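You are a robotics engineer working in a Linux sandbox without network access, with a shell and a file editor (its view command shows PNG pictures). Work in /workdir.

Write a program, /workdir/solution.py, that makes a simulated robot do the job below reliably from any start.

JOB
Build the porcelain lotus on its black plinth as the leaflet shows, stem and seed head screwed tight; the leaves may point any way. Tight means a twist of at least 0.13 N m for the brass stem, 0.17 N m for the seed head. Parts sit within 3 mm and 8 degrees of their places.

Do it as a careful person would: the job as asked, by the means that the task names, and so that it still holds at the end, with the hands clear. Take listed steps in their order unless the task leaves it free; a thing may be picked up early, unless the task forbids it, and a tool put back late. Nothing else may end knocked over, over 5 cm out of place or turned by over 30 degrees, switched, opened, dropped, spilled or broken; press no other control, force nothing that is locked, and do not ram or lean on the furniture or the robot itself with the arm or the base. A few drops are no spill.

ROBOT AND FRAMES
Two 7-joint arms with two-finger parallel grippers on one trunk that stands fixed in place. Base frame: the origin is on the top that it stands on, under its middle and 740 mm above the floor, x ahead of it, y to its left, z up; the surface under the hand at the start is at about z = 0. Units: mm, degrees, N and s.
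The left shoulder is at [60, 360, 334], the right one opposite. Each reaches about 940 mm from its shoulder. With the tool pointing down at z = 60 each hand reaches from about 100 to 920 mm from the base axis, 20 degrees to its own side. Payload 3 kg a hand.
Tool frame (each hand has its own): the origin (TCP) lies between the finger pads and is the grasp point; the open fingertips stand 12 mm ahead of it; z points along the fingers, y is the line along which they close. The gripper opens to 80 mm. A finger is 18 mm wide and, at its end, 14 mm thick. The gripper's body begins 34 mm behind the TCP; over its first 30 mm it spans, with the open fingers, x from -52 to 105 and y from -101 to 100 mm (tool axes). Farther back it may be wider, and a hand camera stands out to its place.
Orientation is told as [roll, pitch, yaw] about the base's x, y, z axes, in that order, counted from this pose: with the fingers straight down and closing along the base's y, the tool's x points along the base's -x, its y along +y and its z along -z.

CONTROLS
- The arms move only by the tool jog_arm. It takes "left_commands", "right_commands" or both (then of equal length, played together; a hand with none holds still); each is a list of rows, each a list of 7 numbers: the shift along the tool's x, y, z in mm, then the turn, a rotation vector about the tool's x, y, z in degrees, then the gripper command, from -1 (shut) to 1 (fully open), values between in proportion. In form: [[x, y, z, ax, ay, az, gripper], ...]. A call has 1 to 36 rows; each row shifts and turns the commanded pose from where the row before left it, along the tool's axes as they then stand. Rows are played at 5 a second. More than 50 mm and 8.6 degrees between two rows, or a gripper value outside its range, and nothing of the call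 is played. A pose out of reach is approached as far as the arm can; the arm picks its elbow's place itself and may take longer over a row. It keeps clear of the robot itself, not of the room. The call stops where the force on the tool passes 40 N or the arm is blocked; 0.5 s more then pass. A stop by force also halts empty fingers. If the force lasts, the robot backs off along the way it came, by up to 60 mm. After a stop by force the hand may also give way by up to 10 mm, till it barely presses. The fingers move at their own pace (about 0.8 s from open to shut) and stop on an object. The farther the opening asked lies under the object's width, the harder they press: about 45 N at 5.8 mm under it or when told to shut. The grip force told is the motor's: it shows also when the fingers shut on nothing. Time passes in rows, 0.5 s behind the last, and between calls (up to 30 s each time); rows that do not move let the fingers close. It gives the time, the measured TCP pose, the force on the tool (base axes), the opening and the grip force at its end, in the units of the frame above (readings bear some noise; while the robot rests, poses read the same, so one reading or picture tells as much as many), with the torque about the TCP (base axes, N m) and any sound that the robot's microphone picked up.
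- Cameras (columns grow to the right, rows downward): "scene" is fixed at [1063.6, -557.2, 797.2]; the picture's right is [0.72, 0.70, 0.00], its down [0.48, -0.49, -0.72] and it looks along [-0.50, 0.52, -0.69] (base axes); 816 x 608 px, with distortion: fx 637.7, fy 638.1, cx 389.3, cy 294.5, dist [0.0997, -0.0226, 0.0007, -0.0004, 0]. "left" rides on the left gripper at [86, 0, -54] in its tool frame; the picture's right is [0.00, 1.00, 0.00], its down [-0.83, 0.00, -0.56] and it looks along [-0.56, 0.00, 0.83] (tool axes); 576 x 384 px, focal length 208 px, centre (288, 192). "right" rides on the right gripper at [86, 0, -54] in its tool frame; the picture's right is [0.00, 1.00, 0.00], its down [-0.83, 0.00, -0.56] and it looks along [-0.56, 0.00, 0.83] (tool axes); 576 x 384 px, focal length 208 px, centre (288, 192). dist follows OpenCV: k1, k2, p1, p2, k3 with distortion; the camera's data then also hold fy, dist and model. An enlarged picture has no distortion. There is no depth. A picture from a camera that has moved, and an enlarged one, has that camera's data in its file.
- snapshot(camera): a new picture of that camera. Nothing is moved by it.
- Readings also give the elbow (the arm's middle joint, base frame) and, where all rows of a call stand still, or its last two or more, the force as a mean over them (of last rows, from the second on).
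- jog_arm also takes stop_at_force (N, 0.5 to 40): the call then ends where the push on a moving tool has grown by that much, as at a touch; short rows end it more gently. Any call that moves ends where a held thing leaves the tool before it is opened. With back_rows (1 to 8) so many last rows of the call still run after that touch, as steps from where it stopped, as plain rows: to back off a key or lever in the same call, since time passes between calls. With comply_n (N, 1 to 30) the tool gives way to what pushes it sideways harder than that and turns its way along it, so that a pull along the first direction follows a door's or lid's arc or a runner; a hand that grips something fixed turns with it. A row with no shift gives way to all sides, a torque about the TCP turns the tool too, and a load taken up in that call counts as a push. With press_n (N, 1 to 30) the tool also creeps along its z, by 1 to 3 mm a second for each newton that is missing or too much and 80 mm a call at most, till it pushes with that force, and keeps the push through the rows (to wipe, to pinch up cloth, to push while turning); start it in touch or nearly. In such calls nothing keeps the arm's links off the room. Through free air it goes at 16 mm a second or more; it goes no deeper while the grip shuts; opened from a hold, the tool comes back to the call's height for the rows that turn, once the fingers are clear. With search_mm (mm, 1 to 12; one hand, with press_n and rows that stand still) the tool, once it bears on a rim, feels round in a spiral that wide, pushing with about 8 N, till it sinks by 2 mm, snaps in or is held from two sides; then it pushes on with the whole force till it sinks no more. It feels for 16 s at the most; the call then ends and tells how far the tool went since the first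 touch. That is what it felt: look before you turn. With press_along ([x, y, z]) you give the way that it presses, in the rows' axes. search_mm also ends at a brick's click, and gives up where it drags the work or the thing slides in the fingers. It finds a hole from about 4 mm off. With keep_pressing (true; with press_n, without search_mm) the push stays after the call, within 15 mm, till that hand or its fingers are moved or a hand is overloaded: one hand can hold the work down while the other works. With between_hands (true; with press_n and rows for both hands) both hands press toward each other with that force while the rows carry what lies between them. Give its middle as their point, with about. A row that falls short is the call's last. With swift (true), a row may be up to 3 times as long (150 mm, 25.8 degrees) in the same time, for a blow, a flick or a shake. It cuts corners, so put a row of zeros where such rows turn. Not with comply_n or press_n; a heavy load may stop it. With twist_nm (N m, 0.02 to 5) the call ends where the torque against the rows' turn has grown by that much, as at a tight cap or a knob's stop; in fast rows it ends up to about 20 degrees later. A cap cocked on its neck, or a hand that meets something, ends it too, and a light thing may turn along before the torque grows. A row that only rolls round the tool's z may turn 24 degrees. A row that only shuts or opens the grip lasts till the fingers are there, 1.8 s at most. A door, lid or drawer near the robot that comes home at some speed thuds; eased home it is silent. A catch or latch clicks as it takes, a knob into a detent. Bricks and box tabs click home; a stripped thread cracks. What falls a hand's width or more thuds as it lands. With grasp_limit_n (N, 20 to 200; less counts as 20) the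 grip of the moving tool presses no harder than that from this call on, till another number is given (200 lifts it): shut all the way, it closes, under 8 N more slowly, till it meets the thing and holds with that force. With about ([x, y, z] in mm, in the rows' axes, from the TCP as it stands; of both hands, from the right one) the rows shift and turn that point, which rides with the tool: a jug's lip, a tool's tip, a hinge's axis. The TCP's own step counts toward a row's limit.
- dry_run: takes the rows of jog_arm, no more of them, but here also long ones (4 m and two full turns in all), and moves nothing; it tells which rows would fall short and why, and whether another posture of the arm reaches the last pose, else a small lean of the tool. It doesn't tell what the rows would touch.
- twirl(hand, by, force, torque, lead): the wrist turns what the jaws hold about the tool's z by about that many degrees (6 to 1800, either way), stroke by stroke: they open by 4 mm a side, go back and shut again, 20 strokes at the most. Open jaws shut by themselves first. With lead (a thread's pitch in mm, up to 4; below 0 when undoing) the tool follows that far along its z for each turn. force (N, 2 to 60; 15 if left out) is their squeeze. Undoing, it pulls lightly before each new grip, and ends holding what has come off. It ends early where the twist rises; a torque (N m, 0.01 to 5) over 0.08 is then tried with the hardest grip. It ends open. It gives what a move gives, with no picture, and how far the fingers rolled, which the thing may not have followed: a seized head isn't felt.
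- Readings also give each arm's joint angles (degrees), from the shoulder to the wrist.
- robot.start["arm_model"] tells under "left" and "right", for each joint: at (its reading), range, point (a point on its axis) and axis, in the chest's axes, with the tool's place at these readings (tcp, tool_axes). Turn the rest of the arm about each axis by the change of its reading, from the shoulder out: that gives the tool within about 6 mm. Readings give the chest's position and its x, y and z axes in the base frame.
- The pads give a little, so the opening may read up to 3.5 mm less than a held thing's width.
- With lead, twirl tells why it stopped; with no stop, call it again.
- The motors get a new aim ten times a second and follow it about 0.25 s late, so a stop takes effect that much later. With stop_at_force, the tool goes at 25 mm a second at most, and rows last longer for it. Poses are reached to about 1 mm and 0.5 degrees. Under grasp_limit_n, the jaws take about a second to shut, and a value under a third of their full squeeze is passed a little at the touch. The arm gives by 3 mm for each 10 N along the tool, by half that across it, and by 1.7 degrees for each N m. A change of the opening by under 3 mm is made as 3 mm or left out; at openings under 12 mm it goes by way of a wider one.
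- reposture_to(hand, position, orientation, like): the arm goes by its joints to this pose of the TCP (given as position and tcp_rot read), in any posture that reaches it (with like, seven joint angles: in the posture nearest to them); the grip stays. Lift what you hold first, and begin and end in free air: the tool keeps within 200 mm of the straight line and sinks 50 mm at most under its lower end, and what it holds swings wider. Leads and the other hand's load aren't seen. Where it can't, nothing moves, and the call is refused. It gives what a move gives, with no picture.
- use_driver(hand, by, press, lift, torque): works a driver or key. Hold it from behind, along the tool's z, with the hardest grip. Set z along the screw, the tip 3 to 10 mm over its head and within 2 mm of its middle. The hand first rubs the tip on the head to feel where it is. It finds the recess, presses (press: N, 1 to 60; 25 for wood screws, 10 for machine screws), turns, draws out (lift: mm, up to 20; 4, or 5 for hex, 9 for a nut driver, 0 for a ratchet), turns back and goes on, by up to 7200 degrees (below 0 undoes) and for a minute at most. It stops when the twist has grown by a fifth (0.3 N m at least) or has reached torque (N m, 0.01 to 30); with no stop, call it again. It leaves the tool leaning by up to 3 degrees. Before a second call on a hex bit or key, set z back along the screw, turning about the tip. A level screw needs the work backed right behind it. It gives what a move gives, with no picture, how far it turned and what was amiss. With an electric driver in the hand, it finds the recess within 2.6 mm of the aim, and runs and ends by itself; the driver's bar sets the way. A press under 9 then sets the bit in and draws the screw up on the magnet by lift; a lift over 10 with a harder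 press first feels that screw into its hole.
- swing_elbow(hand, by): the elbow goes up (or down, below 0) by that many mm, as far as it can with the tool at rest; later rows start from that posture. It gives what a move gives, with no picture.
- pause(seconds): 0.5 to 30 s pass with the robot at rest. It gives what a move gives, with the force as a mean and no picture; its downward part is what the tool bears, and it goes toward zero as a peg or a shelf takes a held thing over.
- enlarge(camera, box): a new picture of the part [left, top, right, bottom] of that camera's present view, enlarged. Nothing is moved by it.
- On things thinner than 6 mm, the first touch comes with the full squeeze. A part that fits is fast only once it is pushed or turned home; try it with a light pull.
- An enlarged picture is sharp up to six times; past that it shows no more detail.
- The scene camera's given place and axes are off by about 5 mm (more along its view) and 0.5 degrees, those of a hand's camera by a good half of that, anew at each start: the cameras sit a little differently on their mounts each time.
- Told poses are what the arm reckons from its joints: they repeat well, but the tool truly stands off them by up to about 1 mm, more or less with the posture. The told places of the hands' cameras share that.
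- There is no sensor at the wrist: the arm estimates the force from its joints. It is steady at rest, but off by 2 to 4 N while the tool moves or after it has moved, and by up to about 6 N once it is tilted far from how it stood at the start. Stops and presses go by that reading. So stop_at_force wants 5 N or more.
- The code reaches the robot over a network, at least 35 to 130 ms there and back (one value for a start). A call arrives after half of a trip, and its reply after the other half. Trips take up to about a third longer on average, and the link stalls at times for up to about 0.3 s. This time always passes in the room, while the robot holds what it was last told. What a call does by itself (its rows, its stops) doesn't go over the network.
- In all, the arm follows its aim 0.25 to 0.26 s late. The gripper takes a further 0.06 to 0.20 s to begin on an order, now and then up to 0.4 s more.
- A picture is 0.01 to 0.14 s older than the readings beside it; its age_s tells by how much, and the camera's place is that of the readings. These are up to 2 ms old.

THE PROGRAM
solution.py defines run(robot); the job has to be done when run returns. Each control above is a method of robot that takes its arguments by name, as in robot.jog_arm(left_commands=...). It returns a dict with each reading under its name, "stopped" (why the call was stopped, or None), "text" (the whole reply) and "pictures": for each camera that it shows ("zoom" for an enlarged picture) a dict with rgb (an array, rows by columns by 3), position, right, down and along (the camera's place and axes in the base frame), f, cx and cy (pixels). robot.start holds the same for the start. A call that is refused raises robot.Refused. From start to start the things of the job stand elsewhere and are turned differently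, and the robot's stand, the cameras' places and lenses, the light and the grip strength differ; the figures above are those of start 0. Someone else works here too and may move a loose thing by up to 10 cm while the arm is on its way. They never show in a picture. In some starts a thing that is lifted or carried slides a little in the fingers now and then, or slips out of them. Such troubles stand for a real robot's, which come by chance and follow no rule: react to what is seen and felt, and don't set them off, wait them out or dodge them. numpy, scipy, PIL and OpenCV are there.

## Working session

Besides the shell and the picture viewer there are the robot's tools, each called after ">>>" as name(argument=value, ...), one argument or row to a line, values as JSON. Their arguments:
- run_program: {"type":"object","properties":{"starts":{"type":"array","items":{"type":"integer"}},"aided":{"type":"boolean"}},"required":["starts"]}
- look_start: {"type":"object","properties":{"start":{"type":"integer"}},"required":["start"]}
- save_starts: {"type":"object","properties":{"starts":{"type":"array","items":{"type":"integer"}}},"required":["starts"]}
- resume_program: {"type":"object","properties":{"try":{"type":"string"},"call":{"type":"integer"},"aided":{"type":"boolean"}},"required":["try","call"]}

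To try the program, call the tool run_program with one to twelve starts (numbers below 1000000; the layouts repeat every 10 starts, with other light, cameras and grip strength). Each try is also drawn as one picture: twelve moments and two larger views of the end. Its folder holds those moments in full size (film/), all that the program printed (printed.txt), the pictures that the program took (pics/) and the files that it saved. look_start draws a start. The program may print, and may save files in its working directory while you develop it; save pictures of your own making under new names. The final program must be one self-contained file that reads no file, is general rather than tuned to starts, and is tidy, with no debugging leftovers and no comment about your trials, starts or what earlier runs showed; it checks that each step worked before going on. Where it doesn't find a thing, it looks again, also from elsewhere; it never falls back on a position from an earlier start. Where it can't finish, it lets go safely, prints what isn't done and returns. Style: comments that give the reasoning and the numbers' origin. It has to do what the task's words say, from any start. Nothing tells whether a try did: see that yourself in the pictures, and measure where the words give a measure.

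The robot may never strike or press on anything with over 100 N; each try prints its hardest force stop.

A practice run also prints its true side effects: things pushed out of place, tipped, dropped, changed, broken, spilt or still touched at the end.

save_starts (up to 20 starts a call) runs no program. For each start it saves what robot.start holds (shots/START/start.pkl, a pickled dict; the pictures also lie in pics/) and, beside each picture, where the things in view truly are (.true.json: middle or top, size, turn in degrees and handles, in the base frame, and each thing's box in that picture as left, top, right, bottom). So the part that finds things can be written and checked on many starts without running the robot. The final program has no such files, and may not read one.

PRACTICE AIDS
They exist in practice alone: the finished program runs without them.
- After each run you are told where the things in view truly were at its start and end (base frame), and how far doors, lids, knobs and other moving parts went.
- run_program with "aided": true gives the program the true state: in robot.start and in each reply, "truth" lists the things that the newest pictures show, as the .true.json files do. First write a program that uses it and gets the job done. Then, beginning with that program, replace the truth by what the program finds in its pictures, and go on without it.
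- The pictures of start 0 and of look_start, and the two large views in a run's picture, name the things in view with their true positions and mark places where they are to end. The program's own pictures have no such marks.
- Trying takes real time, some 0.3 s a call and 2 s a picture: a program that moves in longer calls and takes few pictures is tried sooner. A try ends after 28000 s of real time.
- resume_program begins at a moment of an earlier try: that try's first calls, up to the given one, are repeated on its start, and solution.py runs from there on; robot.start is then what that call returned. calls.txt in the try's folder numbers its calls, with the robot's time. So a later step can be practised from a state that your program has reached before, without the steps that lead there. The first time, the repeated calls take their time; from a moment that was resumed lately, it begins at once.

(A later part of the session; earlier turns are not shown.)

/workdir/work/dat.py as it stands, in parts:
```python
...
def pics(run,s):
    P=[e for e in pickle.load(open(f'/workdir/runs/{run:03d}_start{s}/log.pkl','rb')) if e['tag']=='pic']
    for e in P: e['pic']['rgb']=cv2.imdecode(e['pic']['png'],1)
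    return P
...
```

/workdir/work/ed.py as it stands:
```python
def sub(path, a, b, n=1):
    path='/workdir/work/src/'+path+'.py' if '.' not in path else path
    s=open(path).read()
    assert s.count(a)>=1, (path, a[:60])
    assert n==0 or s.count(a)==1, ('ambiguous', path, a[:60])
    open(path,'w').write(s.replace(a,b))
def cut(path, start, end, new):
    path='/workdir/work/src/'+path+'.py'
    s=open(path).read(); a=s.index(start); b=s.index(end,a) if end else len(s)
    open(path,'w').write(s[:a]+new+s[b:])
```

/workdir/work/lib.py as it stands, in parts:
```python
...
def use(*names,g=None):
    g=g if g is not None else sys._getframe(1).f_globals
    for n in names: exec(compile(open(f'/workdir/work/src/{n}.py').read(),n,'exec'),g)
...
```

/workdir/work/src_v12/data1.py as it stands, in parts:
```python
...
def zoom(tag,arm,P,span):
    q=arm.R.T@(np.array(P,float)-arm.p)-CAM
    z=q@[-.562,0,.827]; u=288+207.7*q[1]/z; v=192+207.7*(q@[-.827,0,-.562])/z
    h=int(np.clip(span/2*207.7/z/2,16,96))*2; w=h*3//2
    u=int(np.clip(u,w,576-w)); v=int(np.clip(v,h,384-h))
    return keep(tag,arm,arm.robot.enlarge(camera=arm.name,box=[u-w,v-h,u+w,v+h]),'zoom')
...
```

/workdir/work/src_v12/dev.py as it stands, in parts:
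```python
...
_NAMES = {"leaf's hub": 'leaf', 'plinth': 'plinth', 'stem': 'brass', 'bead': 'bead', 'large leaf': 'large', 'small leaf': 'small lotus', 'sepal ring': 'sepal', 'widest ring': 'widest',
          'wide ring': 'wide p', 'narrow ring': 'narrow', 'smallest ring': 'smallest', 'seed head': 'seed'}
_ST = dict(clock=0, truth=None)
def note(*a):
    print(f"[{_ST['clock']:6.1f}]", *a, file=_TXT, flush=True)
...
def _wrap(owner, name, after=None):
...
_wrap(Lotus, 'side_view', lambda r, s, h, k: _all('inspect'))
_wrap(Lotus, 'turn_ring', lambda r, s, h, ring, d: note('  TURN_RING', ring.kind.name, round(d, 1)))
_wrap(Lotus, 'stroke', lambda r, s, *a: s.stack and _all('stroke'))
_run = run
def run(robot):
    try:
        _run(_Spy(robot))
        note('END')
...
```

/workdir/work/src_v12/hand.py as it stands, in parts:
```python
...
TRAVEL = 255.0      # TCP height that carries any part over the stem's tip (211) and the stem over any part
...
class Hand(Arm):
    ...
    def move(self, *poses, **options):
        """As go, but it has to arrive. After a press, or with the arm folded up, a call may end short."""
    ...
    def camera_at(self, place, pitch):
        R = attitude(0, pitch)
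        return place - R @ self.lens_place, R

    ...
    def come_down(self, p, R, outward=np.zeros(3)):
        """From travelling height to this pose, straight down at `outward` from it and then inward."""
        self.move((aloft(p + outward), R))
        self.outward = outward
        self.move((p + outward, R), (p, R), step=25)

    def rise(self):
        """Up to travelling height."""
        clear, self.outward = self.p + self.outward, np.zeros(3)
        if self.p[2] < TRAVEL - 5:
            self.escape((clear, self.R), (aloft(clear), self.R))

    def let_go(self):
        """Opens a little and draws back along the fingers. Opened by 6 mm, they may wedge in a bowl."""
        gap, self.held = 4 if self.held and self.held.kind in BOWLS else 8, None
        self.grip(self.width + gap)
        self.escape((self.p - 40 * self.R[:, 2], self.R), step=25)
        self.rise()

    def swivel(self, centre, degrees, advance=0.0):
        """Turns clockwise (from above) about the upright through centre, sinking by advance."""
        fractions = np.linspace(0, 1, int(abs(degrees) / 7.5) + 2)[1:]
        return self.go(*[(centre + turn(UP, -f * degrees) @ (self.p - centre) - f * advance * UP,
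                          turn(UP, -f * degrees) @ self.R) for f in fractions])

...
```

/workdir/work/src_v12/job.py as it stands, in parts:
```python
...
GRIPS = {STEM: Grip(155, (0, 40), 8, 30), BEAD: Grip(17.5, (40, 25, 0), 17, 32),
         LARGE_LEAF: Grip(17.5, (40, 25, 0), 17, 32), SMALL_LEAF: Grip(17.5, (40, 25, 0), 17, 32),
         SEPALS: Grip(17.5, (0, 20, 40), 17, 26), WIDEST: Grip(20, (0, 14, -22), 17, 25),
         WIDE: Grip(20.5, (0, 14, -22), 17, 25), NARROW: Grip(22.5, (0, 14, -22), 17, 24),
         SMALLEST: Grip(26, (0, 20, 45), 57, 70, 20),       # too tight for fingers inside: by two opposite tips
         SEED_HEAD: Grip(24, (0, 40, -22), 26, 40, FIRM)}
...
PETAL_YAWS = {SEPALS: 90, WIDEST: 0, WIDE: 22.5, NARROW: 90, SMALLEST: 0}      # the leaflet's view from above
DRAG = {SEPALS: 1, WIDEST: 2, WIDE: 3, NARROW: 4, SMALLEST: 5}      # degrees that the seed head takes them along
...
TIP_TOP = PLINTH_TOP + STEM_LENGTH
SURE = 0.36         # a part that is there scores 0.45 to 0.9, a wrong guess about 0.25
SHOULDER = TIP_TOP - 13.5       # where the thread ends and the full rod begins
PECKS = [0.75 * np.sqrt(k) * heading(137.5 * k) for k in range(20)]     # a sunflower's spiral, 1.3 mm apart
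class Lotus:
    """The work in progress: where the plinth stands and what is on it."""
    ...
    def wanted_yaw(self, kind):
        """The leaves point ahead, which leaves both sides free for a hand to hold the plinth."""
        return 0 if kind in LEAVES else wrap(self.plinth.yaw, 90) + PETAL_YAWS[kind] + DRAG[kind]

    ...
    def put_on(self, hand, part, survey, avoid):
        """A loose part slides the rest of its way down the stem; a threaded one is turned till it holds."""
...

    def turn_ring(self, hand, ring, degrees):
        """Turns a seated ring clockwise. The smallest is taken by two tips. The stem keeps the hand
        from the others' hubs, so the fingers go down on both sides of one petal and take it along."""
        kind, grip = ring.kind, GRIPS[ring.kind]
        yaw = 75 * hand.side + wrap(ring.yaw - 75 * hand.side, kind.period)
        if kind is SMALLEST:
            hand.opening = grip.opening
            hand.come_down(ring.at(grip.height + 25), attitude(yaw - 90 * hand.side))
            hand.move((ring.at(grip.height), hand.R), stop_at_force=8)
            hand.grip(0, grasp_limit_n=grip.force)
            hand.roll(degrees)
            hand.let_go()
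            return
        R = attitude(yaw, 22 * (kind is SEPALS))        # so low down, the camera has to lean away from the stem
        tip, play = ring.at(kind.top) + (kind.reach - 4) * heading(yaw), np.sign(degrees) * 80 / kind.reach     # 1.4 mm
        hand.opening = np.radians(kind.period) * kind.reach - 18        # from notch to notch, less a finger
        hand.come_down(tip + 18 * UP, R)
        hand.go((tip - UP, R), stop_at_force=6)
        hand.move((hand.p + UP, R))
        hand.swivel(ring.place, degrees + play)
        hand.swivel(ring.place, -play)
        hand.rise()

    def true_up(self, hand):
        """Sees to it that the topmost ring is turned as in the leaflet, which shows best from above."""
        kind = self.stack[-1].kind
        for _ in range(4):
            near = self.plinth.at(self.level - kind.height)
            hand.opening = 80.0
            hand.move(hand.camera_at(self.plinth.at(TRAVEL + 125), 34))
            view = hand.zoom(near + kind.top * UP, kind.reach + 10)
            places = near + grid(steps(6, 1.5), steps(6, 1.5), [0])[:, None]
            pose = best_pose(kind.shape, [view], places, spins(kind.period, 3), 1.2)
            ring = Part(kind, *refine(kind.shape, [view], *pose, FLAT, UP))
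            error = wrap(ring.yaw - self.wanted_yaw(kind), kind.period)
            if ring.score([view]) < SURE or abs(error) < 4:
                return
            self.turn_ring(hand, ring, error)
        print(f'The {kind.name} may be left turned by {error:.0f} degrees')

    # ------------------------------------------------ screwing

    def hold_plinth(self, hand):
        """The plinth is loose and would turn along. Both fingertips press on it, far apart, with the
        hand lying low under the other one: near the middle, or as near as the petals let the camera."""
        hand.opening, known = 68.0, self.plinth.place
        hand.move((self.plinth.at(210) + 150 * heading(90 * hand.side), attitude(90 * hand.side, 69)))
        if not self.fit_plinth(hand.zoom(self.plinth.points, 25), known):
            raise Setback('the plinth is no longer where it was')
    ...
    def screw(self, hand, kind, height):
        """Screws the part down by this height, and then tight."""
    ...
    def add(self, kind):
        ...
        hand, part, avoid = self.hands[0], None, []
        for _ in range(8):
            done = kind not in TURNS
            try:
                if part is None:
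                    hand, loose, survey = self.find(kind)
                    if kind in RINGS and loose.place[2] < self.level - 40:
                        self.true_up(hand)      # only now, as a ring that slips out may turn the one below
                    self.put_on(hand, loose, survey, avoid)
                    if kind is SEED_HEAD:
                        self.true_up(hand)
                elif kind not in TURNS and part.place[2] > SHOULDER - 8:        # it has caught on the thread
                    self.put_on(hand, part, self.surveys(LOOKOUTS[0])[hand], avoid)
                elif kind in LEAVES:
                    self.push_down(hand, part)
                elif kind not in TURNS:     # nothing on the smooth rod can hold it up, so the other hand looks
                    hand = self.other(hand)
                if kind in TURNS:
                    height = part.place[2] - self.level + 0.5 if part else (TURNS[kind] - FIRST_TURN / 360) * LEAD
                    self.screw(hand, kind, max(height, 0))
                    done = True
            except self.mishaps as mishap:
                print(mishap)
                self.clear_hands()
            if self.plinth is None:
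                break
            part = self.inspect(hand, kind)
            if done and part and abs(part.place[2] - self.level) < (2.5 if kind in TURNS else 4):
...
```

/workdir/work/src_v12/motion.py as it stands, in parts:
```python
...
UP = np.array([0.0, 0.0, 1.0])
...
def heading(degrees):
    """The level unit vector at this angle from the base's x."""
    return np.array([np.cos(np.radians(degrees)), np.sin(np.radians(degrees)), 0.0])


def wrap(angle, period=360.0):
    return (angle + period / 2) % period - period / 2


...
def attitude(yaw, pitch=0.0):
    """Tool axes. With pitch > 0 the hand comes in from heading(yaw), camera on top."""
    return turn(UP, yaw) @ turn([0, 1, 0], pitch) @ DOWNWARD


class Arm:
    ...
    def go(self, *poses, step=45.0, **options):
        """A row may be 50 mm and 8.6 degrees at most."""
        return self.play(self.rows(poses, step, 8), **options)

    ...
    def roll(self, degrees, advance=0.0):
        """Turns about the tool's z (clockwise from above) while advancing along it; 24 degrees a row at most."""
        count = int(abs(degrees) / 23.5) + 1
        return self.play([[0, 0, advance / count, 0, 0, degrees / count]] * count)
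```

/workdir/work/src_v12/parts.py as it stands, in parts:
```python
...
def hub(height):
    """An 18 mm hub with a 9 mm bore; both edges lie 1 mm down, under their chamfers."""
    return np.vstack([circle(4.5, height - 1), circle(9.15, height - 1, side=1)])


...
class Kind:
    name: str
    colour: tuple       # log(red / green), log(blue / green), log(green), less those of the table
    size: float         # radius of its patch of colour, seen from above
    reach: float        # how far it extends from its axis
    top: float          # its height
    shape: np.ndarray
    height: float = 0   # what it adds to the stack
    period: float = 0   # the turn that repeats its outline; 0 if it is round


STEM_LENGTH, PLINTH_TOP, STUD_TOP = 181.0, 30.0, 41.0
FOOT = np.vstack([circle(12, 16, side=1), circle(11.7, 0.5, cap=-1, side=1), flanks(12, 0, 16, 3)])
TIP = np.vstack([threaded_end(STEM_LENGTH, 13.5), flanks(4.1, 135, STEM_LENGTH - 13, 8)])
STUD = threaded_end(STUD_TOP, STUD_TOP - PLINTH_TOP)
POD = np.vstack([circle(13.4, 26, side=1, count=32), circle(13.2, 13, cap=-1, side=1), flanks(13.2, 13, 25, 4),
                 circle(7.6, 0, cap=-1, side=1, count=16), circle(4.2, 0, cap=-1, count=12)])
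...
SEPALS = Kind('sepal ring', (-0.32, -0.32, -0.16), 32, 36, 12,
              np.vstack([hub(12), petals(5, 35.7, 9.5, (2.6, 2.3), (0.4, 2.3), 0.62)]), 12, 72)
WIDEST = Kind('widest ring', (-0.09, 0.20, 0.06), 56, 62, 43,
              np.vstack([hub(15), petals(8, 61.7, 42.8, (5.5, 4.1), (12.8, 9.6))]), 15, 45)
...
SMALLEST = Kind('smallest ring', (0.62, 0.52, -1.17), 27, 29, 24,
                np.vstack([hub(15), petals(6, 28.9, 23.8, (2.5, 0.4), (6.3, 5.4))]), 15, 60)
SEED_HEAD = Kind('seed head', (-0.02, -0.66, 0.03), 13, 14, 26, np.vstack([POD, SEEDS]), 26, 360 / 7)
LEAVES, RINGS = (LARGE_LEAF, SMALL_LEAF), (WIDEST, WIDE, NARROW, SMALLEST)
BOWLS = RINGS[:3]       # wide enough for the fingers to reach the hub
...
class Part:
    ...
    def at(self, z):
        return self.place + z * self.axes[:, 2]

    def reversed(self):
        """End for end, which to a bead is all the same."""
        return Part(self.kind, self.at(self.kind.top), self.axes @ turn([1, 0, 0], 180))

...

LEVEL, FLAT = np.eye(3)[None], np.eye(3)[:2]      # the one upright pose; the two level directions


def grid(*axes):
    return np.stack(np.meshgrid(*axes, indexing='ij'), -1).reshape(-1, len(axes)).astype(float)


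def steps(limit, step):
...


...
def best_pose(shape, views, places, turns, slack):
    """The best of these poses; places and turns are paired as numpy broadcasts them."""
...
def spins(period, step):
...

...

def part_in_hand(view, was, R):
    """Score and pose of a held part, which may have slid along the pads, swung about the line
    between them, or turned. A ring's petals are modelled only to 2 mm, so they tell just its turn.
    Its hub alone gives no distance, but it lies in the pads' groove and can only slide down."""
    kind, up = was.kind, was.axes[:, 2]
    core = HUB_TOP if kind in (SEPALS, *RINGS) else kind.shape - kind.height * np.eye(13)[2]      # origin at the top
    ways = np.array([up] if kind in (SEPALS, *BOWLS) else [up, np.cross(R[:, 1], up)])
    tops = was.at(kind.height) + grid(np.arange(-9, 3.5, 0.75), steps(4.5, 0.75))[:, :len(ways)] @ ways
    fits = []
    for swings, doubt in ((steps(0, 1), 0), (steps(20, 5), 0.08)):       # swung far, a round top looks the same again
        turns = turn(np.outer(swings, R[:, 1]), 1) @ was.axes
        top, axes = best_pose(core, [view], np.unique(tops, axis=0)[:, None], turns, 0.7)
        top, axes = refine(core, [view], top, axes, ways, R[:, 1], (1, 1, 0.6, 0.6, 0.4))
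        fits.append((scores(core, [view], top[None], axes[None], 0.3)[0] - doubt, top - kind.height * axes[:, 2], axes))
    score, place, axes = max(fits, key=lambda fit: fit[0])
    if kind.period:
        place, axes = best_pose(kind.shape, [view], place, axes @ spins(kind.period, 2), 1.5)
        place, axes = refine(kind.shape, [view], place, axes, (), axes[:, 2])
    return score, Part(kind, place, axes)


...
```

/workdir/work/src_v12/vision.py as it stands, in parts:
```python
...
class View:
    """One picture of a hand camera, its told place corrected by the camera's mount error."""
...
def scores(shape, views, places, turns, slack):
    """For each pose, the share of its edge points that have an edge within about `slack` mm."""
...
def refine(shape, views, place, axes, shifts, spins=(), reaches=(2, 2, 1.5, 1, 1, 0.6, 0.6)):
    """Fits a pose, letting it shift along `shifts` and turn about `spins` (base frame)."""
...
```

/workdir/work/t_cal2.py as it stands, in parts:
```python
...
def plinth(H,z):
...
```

View /workdir/work/a.png

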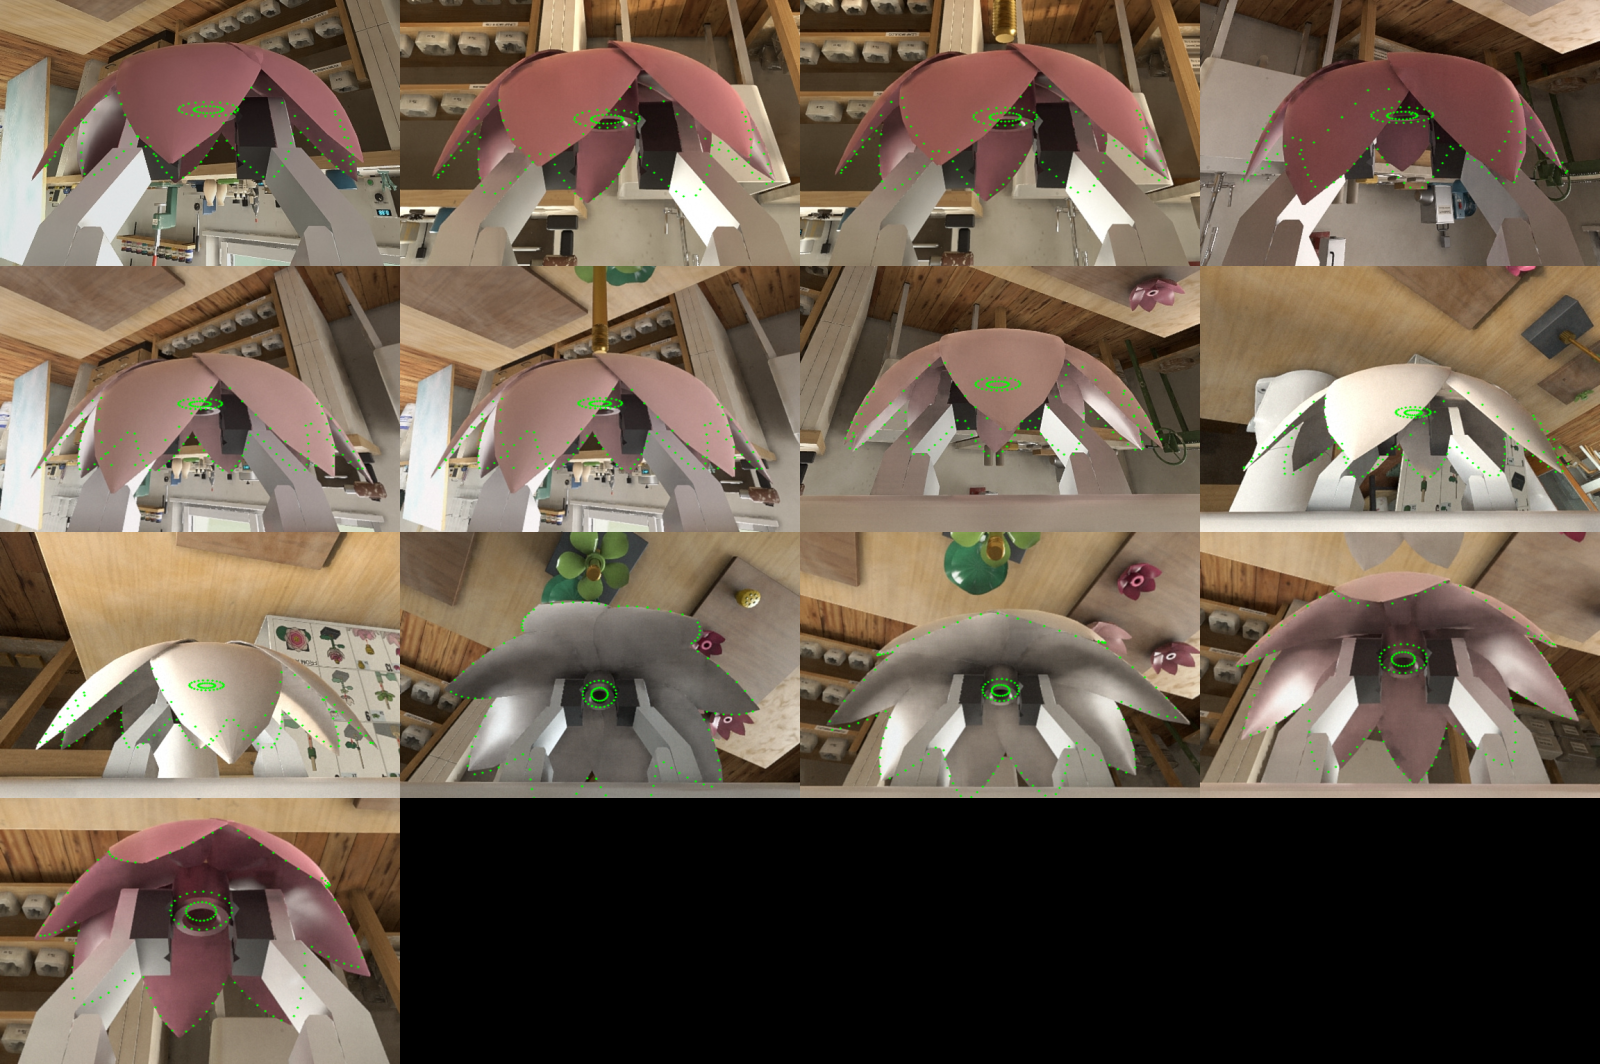

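```bash
cd /workdir/work; cat ed.py; cat > e23.py <<'E'
from ed import *
sub('parts','''    period: float = 0   # the turn that repeats its outline; 0 if it is round

''','''    period: float = 0   # the turn that repeats its outline; 0 if it is round

    @property
    def rim(self):
        """A ring's shape without its hub."""
        return self.shape[len(hub(0)):]

''')
sub('parts','''    kind, up = was.kind, was.axes[:, 2]
    core =''','''    kind, up = was.kind, was.axes[:, 2]
    if kind in BOWLS and up @ R[:, 0] < -0.2:       # it leans away from the camera, and the near petal hides its hub
        places = was.place + np.outer(np.arange(-7, 3), up)
        guess = best_pose(kind.rim, [view], places[:, None], was.axes @ spins(kind.period, 2), 1.5)
        place, axes = refine(kind.rim, [view], *guess, up, up)
        return scores(kind.rim, [view], place[None], axes[None], 0.3)[0], Part(kind, place, axes)
    core =''')
sub('parts','''def part_in_hand(view, was, R):''','''def rings_from_above(view, kinds, top):
    """The rings of a stack whose hubs end about at `top`, lowest first. Of the lower ones only the
    tips show, so each is looked for right under the one above it."""
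    rings = []
    for kind in reversed(kinds):
        spread = steps(0 if rings else 6, 1.5)
        places = top - kind.height * UP + grid(spread, spread, [0])[:, None]
        guess = best_pose(kind.rim, [view], places, spins(kind.period, 2), 1.2)
        top, axes = refine(kind.rim, [view], *guess, FLAT, UP)
        if not rings and scores(kind.rim, [view], top[None], axes[None], 0.3)[0] < SURE:
            break
        rings.insert(0, Part(kind, top, axes))
    return rings


def part_in_hand(view, was, R):''')
sub('job','''SURE = 0.36         # a part that is there scores 0.45 to 0.9, a wrong guess about 0.25
''','')
sub('parts','''LEVEL, FLAT = np.eye(3)[None], np.eye(3)[:2]      # the one upright pose; the two level directions
''','''LEVEL, FLAT = np.eye(3)[None], np.eye(3)[:2]      # the one upright pose; the two level directions
SURE = 0.36                                       # a part that is there scores 0.45 to 0.9, a wrong guess about 0.25
''')
cut('job','    def turn_ring(self','    # ------------------------------------------------ screwing','''    def turn_ring(self, hand, ring, degrees):
        """Turns a seated ring clockwise. The smallest is taken by two tips. The stem keeps the hand
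        from the others' hubs, so the fingers go down on both sides of one petal and take it along.
        Of a bowl's petal they take only the last 6 mm, which stand clear of the rings around it."""
        kind, grip = ring.kind, GRIPS[ring.kind]
        if kind is SMALLEST:
            hand.opening = grip.opening
            hand.come_down(ring.at(grip.height + 25), attitude(wrap(ring.yaw + 90, kind.period)))
            hand.move((ring.at(grip.height), hand.R), stop_at_force=8)
            hand.grip(0, grasp_limit_n=grip.force)
            hand.roll(degrees)
            hand.let_go()
            return
        yaw, play = wrap(ring.yaw - degrees / 2, kind.period) + degrees / 2, np.sign(degrees) * 80 / kind.reach     # 1.4 mm
        R = attitude(yaw, 22 * (kind in (SEPALS, WIDEST)))      # so low down, the camera has to lean away from the stem
        hand.opening, beyond = (27.0, -4) if kind is SEPALS else (17.0, 2)
        tip = ring.at(kind.top) + (kind.reach + beyond) * heading(yaw)
        hand.come_down(tip + 12 * UP, R)
        hand.go((tip - 3 * UP, R), step=1.4, stop_at_force=6)       # the rings lean, so the petal is felt for
        hand.move((hand.p + UP, R))
        hand.swivel(ring.place, degrees + play)
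        hand.swivel(ring.place, -play)
        hand.rise()

    def true_up(self, hand):
        """Sees to it that the rings are turned as in the leaflet, which shows best from above.
        A ring takes along those that lie on it, so the lowest wrong one comes first."""
        kinds = [part.kind for part in self.stack if part.kind in RINGS] or [SEPALS]
        for _ in range(3 + 2 * len(kinds)):
            hand.opening = 80.0
            hand.move(hand.camera_at(self.plinth.at(TRAVEL + 125), 34))
            view = hand.zoom(self.plinth.at(self.level), kinds[0].reach + 10)
            errors = [(ring, wrap(ring.yaw - self.wanted_yaw(ring.kind), ring.kind.period))
                      for ring in rings_from_above(view, kinds, self.plinth.at(self.level))]
            wrong = [(ring, error) for ring, error in errors if abs(error) > 4]
            if not wrong:
                return
            self.turn_ring(hand, *wrong[0])
        print(f'The {wrong[0][0].kind.name} may be left turned wrongly')

''')
sub('job','''                    self.put_on(hand, loose, survey, avoid)
                    if kind is SEED_HEAD:
                        self.true_up(hand)
''','''                    self.put_on(hand, loose, survey, avoid)
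''')
sub('job','''                    self.screw(hand, kind, max(height, 0))''','''                    if kind is SEED_HEAD and height > 3:        # the rings are still loose
                        self.true_up(hand)
                    self.screw(hand, kind, max(height, 0))''')
sub('dev','''_wrap(Lotus, 'turn_ring', lambda r, s, h, ring, d: note('  TURN_RING', ring.kind.name, round(d, 1)))''',
'''_wrap(Lotus, 'turn_ring', lambda r, s, h, ring, d: note('  TURN_RING', ring.kind.name, round(d, 1)))
def _rings(r, view, kinds, top):
    T = _ST['truth'] or []; P = [t['yaw'] - 90 for t in T if 'plinth' in t['name']] or [0]
    def true(k): return [round(wrap(t['yaw'] - P[0] - PETAL_YAWS[k] - DRAG[k], k.period)) for t in T if _NAMES[k.name] in t['name']]
    note(f"  #{_ST['n']} RINGS plinth {P[0]:.0f} est", [round(wrap(p.yaw - P[0] - PETAL_YAWS[p.kind] - DRAG[p.kind], p.kind.period)) for p in r], 'true', sum([true(k) or ['?'] for k in [SEPALS] + [k for k in kinds if k is not SEPALS]], []))
_wrap(globals(), 'rings_from_above', _rings)''')
E
python3 e23.py
cat > src/x_turn.py <<'E'

# ---- rings are turned on purpose and have to be put right
if 7000 <= _START < 8000:
    _ST['cap'] = 2200
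    _rng, _true_up = _random.Random(_START), Lotus.true_up
    def _tu(s, hand):
        _true_up(s, hand)
        kinds = [p.kind for p in s.stack if p.kind in RINGS] or [SEPALS]
        todo = kinds if len(kinds) == 4 else [_rng.choice(kinds)]
        for k in todo:
            view = hand.zoom(s.plinth.at(s.level), kinds[0].reach + 10)
            ring = [r for r in rings_from_above(view, kinds, s.plinth.at(s.level)) if r.kind is k][0]
            note('PERTURB', k.name)
            s.turn_ring(hand, ring, _rng.choice([-1, 1]) * _rng.uniform(6, 0.48 * k.period))
            _true_up(s, hand)
    Lotus.true_up = _tu
# ---- bowls are gripped aslant
if 7500 <= _START < 8000:
    for _k in BOWLS: GRIPS[_k].pitches = (-22, 0, 14)
E
cat src/x_shuf.py src/x_lay.py src/x_deep.py src/x_turn.py > src/x_both.py; ./build.sh x_both.py
cat > t_low4.py <<'E'
from lib import *
use('motion','vision','parts')
for s in (140,141,143,146,148):
    for e in pics(33,s):
        if not e['ctx'].endswith('true_up') or not e['truth']: continue
        view=View(e['pic'],e['mount']); T=e['truth']; n=e['step'][0]-7
        pl=[t for t in T if 'plinth' in t['name']]
        kinds=list(RINGS[:n]) or [SEPALS]
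        R=rings_from_above(view,kinds,np.array(pl[0]['centre'])*[1,1,0]+(140+15*n)*UP)
        print(s,n,[(round(wrap(r.yaw-[t for t in T if r.kind.name[:6].replace('wide r','wide p') in t['name']][0]['yaw'],r.kind.period),1),round(float(scores(r.kind.rim,[view],r.place[None],r.axes[None],.3)[0]),2)) for r in R if [t for t in T if r.kind.name[:6].replace('wide r','wide p') in t['name']]])
E
python3 t_low4.py | sed 's/np.float64//g'
```

```text
def sub(path, a, b, n=1):
    path='/workdir/work/src/'+path+'.py' if '.' not in path else path
    s=open(path).read()
    assert s.count(a)>=1, (path, a[:60])
    assert n==0 or s.count(a)==1, ('ambiguous', path, a[:60])
    open(path,'w').write(s.replace(a,b))
def cut(path, start, end, new):
    path='/workdir/work/src/'+path+'.py'
    s=open(path).read(); a=s.index(start); b=s.index(end,a) if end else len(s)
    open(path,'w').write(s[:a]+new+s[b:])
1879 ../../solution.py
140 0 [((1.0), 0.79)]
140 1 [((0.1), 0.7)]
140 1 [((0.2), 0.71)]
140 2 [((-0.6), 0.39), ((0.4), 0.79)]
140 3 [((0.4), 0.43), ((0.3), 0.56), ((-0.1), 0.79)]
140 4 [((0.1), 0.32), ((-0.0), 0.27), ((0.0), 0.44), ((0.2), 0.59)]
141 0 [((0.1), 0.78)]
141 1 [((0.5), 0.74)]
141 1 [((0.6), 0.73)]
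141 2 [((0.2), 0.47), ((-0.2), 0.8)]
141 3 [((0.2), 0.47), ((-0.2), 0.55), ((-0.5), 0.81)]
141 4 [((-0.1), 0.34), ((-0.3), 0.29), ((-0.4), 0.48), ((-0.3), 0.62)]
143 0 [((0.5), 0.78)]
143 1 [((0.0), 0.71)]
143 2 [((-0.4), 0.46), ((0.3), 0.79)]
143 3 [((-0.5), 0.51), ((0.2), 0.54), ((0.4), 0.81)]
143 4 [((-0.2), 0.38), ((-0.1), 0.34), ((0.4), 0.46), ((-0.8), 0.58)]
146 0 [((0.1), 0.77)]
146 1 [((0.2), 0.68)]
146 1 [((-0.3), 0.68)]
146 2 [((-0.7), 0.48), ((0.1), 0.75)]
146 3 [((-0.8), 0.49), ((0.2), 0.51), ((0.6), 0.78)]
146 4 [((-0.4), 0.37), ((0.1), 0.33), ((0.5), 0.46), ((0.8), 0.54)]
148 0 [((0.7), 0.74)]
148 1 [((0.5), 0.8)]
148 2 [((0.4), 0.55), ((0.4), 0.8)]
148 3 [((0.1), 0.51), ((0.5), 0.55), ((0.4), 0.71)]
148 4 [((0.2), 0.38), ((-0.3), 0.4), ((-0.1), 0.51), ((0.0), 0.59)]
```

>>> run_program(
  starts=[200,7001,7002,7003,7504,7505,7506,7507],
  aided=true,
)

```text
start 200: the program ran to its end; ended at 818 s after 636 calls; force stops 0; side effects: none; picture: runs/035_start200/film.png
truly, at the start (base frame, mm): lotus plinth middle [470.0, -10.0, 21.0], turned 90.0 degrees; stem bead middle [699.0, -288.0, 9.0], turned -77.0 degrees; large lotus leaf middle [611.0, -338.0, 17.0], turned -93.0 degrees; stem bead middle [488.0, -414.0, 19.0], turned -119.0 degrees; small lotus leaf middle [515.0, -329.0, 17.0], turned -87.0 degrees; stem bead middle [495.0, -228.0, 19.0], turned 89.0 degrees; sepal ring middle [395.0, -416.0, 16.0], turned -170.0 degrees; widest petal ring middle [371.0, 353.0, 32.0], turned -42.0 degrees; wide petal ring middle [620.0, 231.0, 30.0], turned 99.0 degrees; narrow petal ring middle [590.0, 387.0, 26.0], turned 85.0 degrees; smallest petal ring middle [500.0, 213.0, 22.0], turned 89.0 degrees; brass stem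 middle [400.0, -236.0, 101.0], turned 179.0 degrees; seed head middle [405.0, 214.0, 23.0], turned 179.0 degrees; stem board middle [498.0, -308.0, 10.0], turned 89.0 degrees; petal board middle [521.0, 287.0, 5.0], turned 89.0 degrees
truly, at the end (base frame, mm): lotus plinth middle [470.0, -11.0, 21.0], turned 90.0 degrees; stem bead middle [470.0, -11.0, 119.0], turned 62.0 degrees; large lotus leaf middle [517.0, -16.0, 71.0], turned -6.0 degrees; stem bead middle [471.0, -11.0, 87.0], turned -117.0 degrees; small lotus leaf middle [506.0, -13.0, 103.0], turned -3.0 degrees; stem bead middle [471.0, -11.0, 55.0], turned 93.0 degrees; sepal ring middle [467.0, -10.0, 134.0], turned 161.0 degrees; widest petal ring middle [470.0, -11.0, 162.0], turned -47.0 degrees; wide petal ring middle [470.0, -11.0, 175.0], turned 111.0 degrees; narrow petal ring middle [470.0, -9.0, 186.0], turned 88.0 degrees; smallest petal ring middle [470.0, -10.0, 197.0], turned 119.0 degrees; brass stem middle [470.0, -11.0, 121.0], turned -159.0 degrees; seed head middle [471.0, -11.0, 213.0], turned -158.0 degrees; petal board middle [521.0, 287.0, 5.0], turned 89.0 degrees; stem board middle [498.0, -308.0, 10.0], turned 89.0 degrees
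the bead is no longer where it was

start 7001: the program ran to its end; ended at 1282 s after 980 calls; force stops 0; side effects: none; picture: runs/035_start7001/film.png
truly, at the start (base frame, mm): lotus plinth middle [470.0, -10.0, 21.0], turned 90.0 degrees; stem bead middle [620.0, -220.0, 19.0], turned 90.0 degrees; large lotus leaf middle [609.0, -326.0, 17.0], turned -92.0 degrees; stem bead middle [432.0, -355.0, 19.0], turned 125.0 degrees; small lotus leaf middle [513.0, -320.0, 17.0], turned -86.0 degrees; stem bead middle [490.0, -220.0, 19.0], turned 90.0 degrees; sepal ring middle [382.0, -416.0, 16.0], turned 93.0 degrees; widest petal ring middle [397.0, 389.0, 32.0], turned 162.0 degrees; wide petal ring middle [611.0, 232.0, 30.0], turned 96.0 degrees; narrow petal ring middle [593.0, 393.0, 26.0], turned -163.0 degrees; smallest petal ring middle [490.0, 220.0, 22.0], turned 86.0 degrees; brass stem middle [395.0, -230.0, 101.0], turned 180.0 degrees; seed head middle [395.0, 226.0, 23.0], turned 176.0 degrees; stem board middle [495.0, -300.0, 10.0], turned 90.0 degrees; petal board middle [515.0, 293.0, 5.0], turned 86.0 degrees; lotus leaflet middle [169.0, 2.0, 133.0], turned 93.0 degrees
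truly, at the end (base frame, mm): lotus plinth middle [469.0, -11.0, 21.0], turned 90.0 degrees; stem bead middle [468.0, -10.0, 119.0], turned 77.0 degrees; large lotus leaf middle [516.0, -15.0, 71.0], turned -5.0 degrees; stem bead middle [469.0, -10.0, 87.0], turned 176.0 degrees; small lotus leaf middle [504.0, -15.0, 103.0], turned -7.0 degrees; stem bead middle [469.0, -10.0, 55.0], turned 87.0 degrees; sepal ring middle [468.0, -8.0, 134.0], turned 80.0 degrees; widest petal ring middle [468.0, -11.0, 162.0], turned -177.0 degrees; wide petal ring middle [469.0, -10.0, 175.0], turned 94.0 degrees; narrow petal ring middle [467.0, -11.0, 186.0], turned -165.0 degrees; smallest petal ring middle [469.0, -10.0, 197.0], turned 60.0 degrees; brass stem middle [469.0, -11.0, 121.0], turned -157.0 degrees; seed head middle [469.0, -11.0, 213.0], turned -161.0 degrees; petal board middle [515.0, 293.0, 5.0], turned 86.0 degrees; stem board middle [495.0, -300.0, 10.0], turned 90.0 degrees
The narrow ring may be left turned wrongly

start 7002: the program ran to its end; ended at 1143 s after 860 calls; force stops 0; side effects: none; picture: runs/035_start7002/film.png
truly, at the start (base frame, mm): lotus plinth middle [470.0, 40.0, 21.0], turned 90.0 degrees; stem bead middle [620.0, -170.0, 19.0], turned 90.0 degrees; large lotus leaf middle [609.0, -276.0, 17.0], turned -92.0 degrees; stem bead middle [555.0, -170.0, 19.0], turned 90.0 degrees; small lotus leaf middle [513.0, -270.0, 17.0], turned -86.0 degrees; stem bead middle [490.0, -170.0, 19.0], turned 90.0 degrees; sepal ring middle [413.0, -347.0, 16.0], turned -122.0 degrees; widest petal ring middle [400.0, 386.0, 32.0], turned 79.0 degrees; wide petal ring middle [601.0, 289.0, 30.0], turned 99.0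 degrees; narrow petal ring middle [631.0, 412.0, 26.0], turned -168.0 degrees; smallest petal ring middle [481.0, 271.0, 22.0], turned 89.0 degrees; brass stem middle [395.0, -180.0, 101.0], turned 180.0 degrees; seed head middle [386.0, 273.0, 23.0], turned 179.0 degrees; stem board middle [495.0, -250.0, 10.0], turned 90.0 degrees; petal board middle [502.0, 346.0, 5.0], turned 89.0 degrees
truly, at the end (base frame, mm): lotus plinth middle [470.0, 40.0, 21.0], turned 90.0 degrees; stem bead middle [470.0, 40.0, 87.0], turned 86.0 degrees; large lotus leaf middle [517.0, 36.0, 71.0], turned -5.0 degrees; stem bead middle [469.0, 40.0, 119.0], turned 84.0 degrees; small lotus leaf middle [505.0, 36.0, 103.0], turned -5.0 degrees; stem bead middle [471.0, 40.0, 55.0], turned 85.0 degrees; sepal ring middle [467.0, 38.0, 134.0], turned -124.0 degrees; widest petal ring middle [470.0, 40.0, 162.0], turned 91.0 degrees; wide petal ring middle [470.0, 40.0, 175.0], turned 94.0 degrees; narrow petal ring middle [468.0, 40.0, 186.0], turned -165.0 degrees; smallest petal ring middle [469.0, 40.0, 197.0], turned 70.0 degrees; brass stem middle [470.0, 40.0, 121.0], turned -158.0 degrees; seed head middle [470.0, 40.0, 213.0], turned -158.0 degrees; petal board middle [502.0, 346.0, 5.0], turned 89.0 degrees; stem board middle [495.0, -250.0, 10.0], turned 90.0 degrees
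The narrow ring may be left turned wrongly

start 7003: the program ran to its end; ended at 1082 s after 853 calls; force stops 0; side effects: none; picture: runs/035_start7003/film.png
truly, at the start (base frame, mm): lotus plinth middle [470.0, -10.0, 21.0], turned 90.0 degrees; stem bead middle [620.0, -220.0, 19.0], turned 90.0 degrees; large lotus leaf middle [609.0, -326.0, 17.0], turned -92.0 degrees; stem bead middle [587.0, -439.0, 9.0], turned 1.0 degrees; small lotus leaf middle [513.0, -320.0, 17.0], turned -86.0 degrees; stem bead middle [490.0, -220.0, 19.0], turned 90.0 degrees; sepal ring middle [408.0, -397.0, 16.0], turned -92.0 degrees; widest petal ring middle [380.0, 388.0, 32.0], turned -177.0 degrees; wide petal ring middle [595.0, 225.0, 30.0], turned 100.0 degrees; narrow petal ring middle [568.0, 432.0, 17.0], turned 72.0 degrees; smallest petal ring middle [475.0, 205.0, 22.0], turned 90.0 degrees; brass stem middle [395.0, -230.0, 101.0], turned 180.0 degrees; seed head middle [544.0, 342.0, 23.0], turned 116.0 degrees; stem board middle [495.0, -300.0, 10.0], turned 90.0 degrees; petal board middle [495.0, 280.0, 5.0], turned 90.0 degrees
truly, at the end (base frame, mm): lotus plinth middle [469.0, -10.0, 21.0], turned 90.0 degrees; stem bead middle [469.0, -10.0, 55.0], turned 113.0 degrees; large lotus leaf middle [516.0, -13.0, 71.0], turned -4.0 degrees; stem bead middle [469.0, -10.0, 119.0], turned 70.0 degrees; small lotus leaf middle [505.0, -11.0, 103.0], turned -2.0 degrees; stem bead middle [470.0, -10.0, 87.0], turned 85.0 degrees; sepal ring middle [466.0, -12.0, 134.0], turned -131.0 degrees; widest petal ring middle [469.0, -10.0, 162.0], turned -177.0 degrees; wide petal ring middle [469.0, -9.0, 175.0], turned 110.0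 degrees; narrow petal ring middle [469.0, -7.0, 186.0], turned 91.0 degrees; smallest petal ring middle [469.0, -9.0, 197.0], turned 62.0 degrees; brass stem middle [469.0, -10.0, 121.0], turned -158.0 degrees; seed head middle [469.0, -10.0, 213.0], turned 139.0 degrees; stem board middle [495.0, -300.0, 10.0], turned 90.0 degrees; petal board middle [495.0, 280.0, 5.0], turned 90.0 degrees

start 7504: the program ran to its end; ended at 1204 s after 888 calls; force stops 0; side effects: none; picture: runs/035_start7504/film.png
truly, at the start (base frame, mm): lotus plinth middle [470.0, -10.0, 21.0], turned 90.0 degrees; stem bead middle [620.0, -220.0, 19.0], turned 90.0 degrees; large lotus leaf middle [608.0, -327.0, 17.0], turned -92.0 degrees; stem bead middle [555.0, -220.0, 19.0], turned 90.0 degrees; small lotus leaf middle [512.0, -321.0, 17.0], turned -86.0 degrees; stem bead middle [490.0, -220.0, 19.0], turned 90.0 degrees; sepal ring middle [425.0, -383.0, 16.0], turned -69.0 degrees; widest petal ring middle [400.0, 373.0, 32.0], turned -63.0 degrees; wide petal ring middle [615.0, 249.0, 30.0], turned 103.0 degrees; narrow petal ring middle [544.0, 456.0, 16.0], turned 98.0 degrees; smallest petal ring middle [497.0, 223.0, 22.0], turned 93.0 degrees; brass stem middle [395.0, -230.0, 101.0], turned 180.0 degrees; seed head middle [402.0, 219.0, 23.0], turned -177.0 degrees; stem board middle [495.0, -300.0, 10.0], turned 90.0 degrees; petal board middle [513.0, 299.0, 5.0], turned 93.0 degrees
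truly, at the end (base frame, mm): lotus plinth middle [470.0, -10.0, 21.0], turned 90.0 degrees; stem bead middle [469.0, -10.0, 119.0], turned 84.0 degrees; large lotus leaf middle [517.0, -15.0, 71.0], turned -6.0 degrees; stem bead middle [470.0, -10.0, 87.0], turned 87.0 degrees; small lotus leaf middle [505.0, -13.0, 103.0], turned -4.0 degrees; stem bead middle [470.0, -10.0, 55.0], turned 87.0 degrees; sepal ring middle [471.0, -13.0, 134.0], turned -54.0 degrees; widest petal ring middle [470.0, -10.0, 162.0], turned 0.0 degrees; wide petal ring middle [470.0, -10.0, 175.0], turned 115.0 degrees; narrow petal ring middle [469.0, -8.0, 186.0], turned 91.0 degrees; smallest petal ring middle [469.0, -10.0, 197.0], turned 57.0 degrees; brass stem middle [470.0, -10.0, 121.0], turned -158.0 degrees; seed head middle [470.0, -10.0, 213.0], turned -154.0 degrees; petal board middle [513.0, 299.0, 5.0], turned 93.0 degrees; stem board middle [495.0, -300.0, 10.0], turned 90.0 degrees
the bead is no longer where it was
the wide ring cannot be made out in the hand

start 7505: the program ran to its end; ended at 1065 s after 841 calls; force stops 0; side effects: none; picture: runs/035_start7505/film.png
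truly, at the start (base frame, mm): lotus plinth middle [470.0, -10.0, 21.0], turned 90.0 degrees; stem bead middle [620.0, -411.0, 19.0], turned -144.0 degrees; large lotus leaf middle [608.0, -327.0, 17.0], turned -92.0 degrees; stem bead middle [555.0, -220.0, 19.0], turned 90.0 degrees; small lotus leaf middle [512.0, -321.0, 17.0], turned -86.0 degrees; stem bead middle [490.0, -220.0, 19.0], turned 90.0 degrees; sepal ring middle [422.0, -416.0, 16.0], turned -57.0 degrees; widest petal ring middle [393.0, 345.0, 32.0], turned -157.0 degrees; wide petal ring middle [615.0, 238.0, 30.0], turned 101.0 degrees; narrow petal ring middle [598.0, 389.0, 26.0], turned 158.0 degrees; smallest petal ring middle [495.0, 216.0, 22.0], turned 91.0 degrees; brass stem middle [395.0, -230.0, 101.0], turned 180.0 degrees; seed head middle [400.0, 215.0, 23.0], turned -179.0 degrees; petal board middle [514.0, 292.0, 5.0], turned 91.0 degrees; stem board middle [495.0, -300.0, 10.0], turned 90.0 degrees; lotus leaflet middle [190.0, -10.0, 133.0], turned 90.0 degrees
truly, at the end (base frame, mm): lotus plinth middle [470.0, -10.0, 21.0], turned 90.0 degrees; stem bead middle [469.0, -10.0, 119.0], turned -160.0 degrees; large lotus leaf middle [517.0, -13.0, 71.0], turned -4.0 degrees; stem bead middle [470.0, -10.0, 87.0], turned 93.0 degrees; small lotus leaf middle [505.0, -13.0, 103.0], turned -5.0 degrees; stem bead middle [470.0, -10.0, 55.0], turned 93.0 degrees; sepal ring middle [470.0, -12.0, 134.0], turned -55.0 degrees; widest petal ring middle [469.0, -10.0, 162.0], turned -93.0 degrees; wide petal ring middle [470.0, -10.0, 175.0], turned 108.0 degrees; narrow petal ring middle [468.0, -9.0, 186.0], turned 140.0 degrees; smallest petal ring middle [469.0, -10.0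, 197.0], turned 59.0 degrees; brass stem middle [470.0, -10.0, 121.0], turned -157.0 degrees; seed head middle [470.0, -10.0, 213.0], turned -156.0 degrees; petal board middle [514.0, 292.0, 5.0], turned 91.0 degrees; stem board middle [495.0, -300.0, 10.0], turned 90.0 degrees

start 7506: the program ran to its end; ended at 2201 s after 1698 calls; force stops 3, the hardest at 49 N; side effects: none; picture: runs/035_start7506/film.png
truly, at the start (base frame, mm): lotus plinth middle [470.0, 40.0, 21.0], turned 90.0 degrees; stem bead middle [620.0, -170.0, 19.0], turned 90.0 degrees; large lotus leaf middle [609.0, -276.0, 17.0], turned -92.0 degrees; stem bead middle [555.0, -170.0, 19.0], turned 90.0 degrees; small lotus leaf middle [513.0, -270.0, 17.0], turned -86.0 degrees; stem bead middle [490.0, -170.0, 19.0], turned 90.0 degrees; sepal ring middle [401.0, -350.0, 16.0], turned -57.0 degrees; widest petal ring middle [351.0, 420.0, 29.0], turned -151.0 degrees; wide petal ring middle [624.0, 299.0, 30.0], turned 101.0 degrees; narrow petal ring middle [617.0, 430.0, 26.0], turned 79.0 degrees; smallest petal ring middle [504.0, 277.0, 22.0], turned 91.0 degrees; brass stem middle [395.0, -180.0, 101.0], turned 180.0 degrees; seed head middle [409.0, 276.0, 23.0], turned -179.0 degrees; petal board middle [523.0, 353.0, 5.0], turned 91.0 degrees; stem board middle [495.0, -250.0, 10.0], turned 90.0 degrees
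truly, at the end (base frame, mm): lotus plinth middle [454.0, 52.0, 21.0], turned 119.0 degrees; stem bead middle [454.0, 52.0, 119.0], turned 47.0 degrees; large lotus leaf middle [490.0, 22.0, 69.0], turned -40.0 degrees; stem bead middle [454.0, 52.0, 87.0], turned 47.0 degrees; small lotus leaf middle [480.0, 28.0, 101.0], turned -43.0 degrees; stem bead middle [454.0, 52.0, 55.0], turned 77.0 degrees; sepal ring middle [452.0, 50.0, 134.0], turned -136.0 degrees; widest petal ring middle [454.0, 51.0, 162.0], turned -65.0 degrees; wide petal ring middle [455.0, 52.0, 175.0], turned 0.0 degrees; narrow petal ring middle [456.0, 51.0, 186.0], turned -32.0 degrees; smallest petal ring middle [454.0, 52.0, 197.0], turned -27.0 degrees; brass stem middle [454.0, 52.0, 121.0], turned -102.0 degrees; seed head middle [454.0, 52.0, 220.0], turned 156.0 degrees; stem board middle [495.0, -250.0, 10.0], turned 90.0 degrees; lotus leaflet middle [163.0, 47.0, 133.0], turned 91.0 degrees; petal board middle [523.0, 353.0, 5.0], turned 91.0 degrees
the jaws did not close on the stem's foot
the plinth is no longer where it was
The wide ring may be left turned wrongly
the plinth is no longer where it was
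The narrow ring may be left turned wrongly
the plinth is no longer where it was
The wide ring may be left turned wrongly
The wide ring may be left turned wrongly
The narrow ring may be left turned wrongly
the right hand did not get through: stopped in row 9 (right hand): the force on the tool passed its limit at 49 N (the readings are from after the stop); the commanded pose is now the measured one
self.play(self.rows(poses, step, 8), **options)
           ~~~~~~~~~^^^^^^^^^^^^^^^^^^^^^^^^^^^^^^^^^^^^^^
  File "solution.py", line 812, in play
    complete = super().play(rows, **options)
  File "solution.py", line 77, in play
    self.read(self.robot.jog_arm(**self.commands(rows[i:i + 36]), **options))
              ~~~~~~~~~~~~~~~~~~^^^^^^^^^^^^^^^^^^^^^^^^^^^^^^^^^^^^^^^^^^^^
  File "solution.py", line 1586, in g
    if _ST['clock'] > _ST.get('cap', 2000): raise RuntimeError('clock cap')
                                            ^^^^^^^^^^^^^^^^^^^^^^^^^^^^^^^
RuntimeError: clock cap

start 7507: the program ran to its end; ended at 1579 s after 1242 calls; force stops 0; side effects: none; picture: runs/035_start7507/film.png
truly, at the start (base frame, mm): lotus plinth middle [470.0, -10.0, 21.0], turned 90.0 degrees; stem bead middle [403.0, -445.0, 9.0], turned -5.0 degrees; large lotus leaf middle [609.0, -326.0, 17.0], turned -92.0 degrees; stem bead middle [471.0, -406.0, 19.0], turned -91.0 degrees; small lotus leaf middle [513.0, -320.0, 17.0], turned -86.0 degrees; stem bead middle [490.0, -220.0, 19.0], turned 90.0 degrees; sepal ring middle [405.0, -342.0, 16.0], turned 90.0 degrees; widest petal ring middle [417.0, 433.0, 24.0], turned 164.0 degrees; wide petal ring middle [595.0, 225.0, 30.0], turned 100.0 degrees; narrow petal ring middle [595.0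, 366.0, 26.0], turned -59.0 degrees; smallest petal ring middle [419.0, 299.0, 22.0], turned 99.0 degrees; brass stem middle [395.0, -230.0, 101.0], turned 180.0 degrees; seed head middle [346.0, 299.0, 23.0], turned 57.0 degrees; stem board middle [495.0, -300.0, 10.0], turned 90.0 degrees; petal board middle [495.0, 280.0, 5.0], turned 90.0 degrees
truly, at the end (base frame, mm): lotus plinth middle [470.0, -10.0, 21.0], turned 90.0 degrees; stem bead middle [470.0, -10.0, 87.0], turned 156.0 degrees; large lotus leaf middle [517.0, -11.0, 71.0], turned -1.0 degrees; stem bead middle [470.0, -9.0, 55.0], turned -75.0 degrees; small lotus leaf middle [505.0, -15.0, 103.0], turned -7.0 degrees; stem bead middle [469.0, -10.0, 119.0], turned 81.0 degrees; sepal ring middle [469.0, -7.0, 134.0], turned 94.0 degrees; widest petal ring middle [469.0, -10.0, 162.0], turned -178.0 degrees; wide petal ring middle [469.0, -10.0, 175.0], turned 94.0 degrees; narrow petal ring middle [470.0, -12.0, 186.0], turned -64.0 degrees; smallest petal ring middle [469.0, -9.0, 197.0], turned 73.0 degrees; brass stem middle [470.0, -10.0, 121.0], turned -156.0 degrees; seed head middle [470.0, -10.0, 213.0], turned 79.0 degrees; stem board middle [495.0, -300.0, 10.0], turned 90.0 degrees; petal board middle [495.0, 280.0, 5.0], turned 90.0 degrees
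The narrow ring may be left turned wrongly
The wide ring may be left turned wrongly
The widest ring may be left turned wrongly
The narrow ring may be left turned wrongly
```

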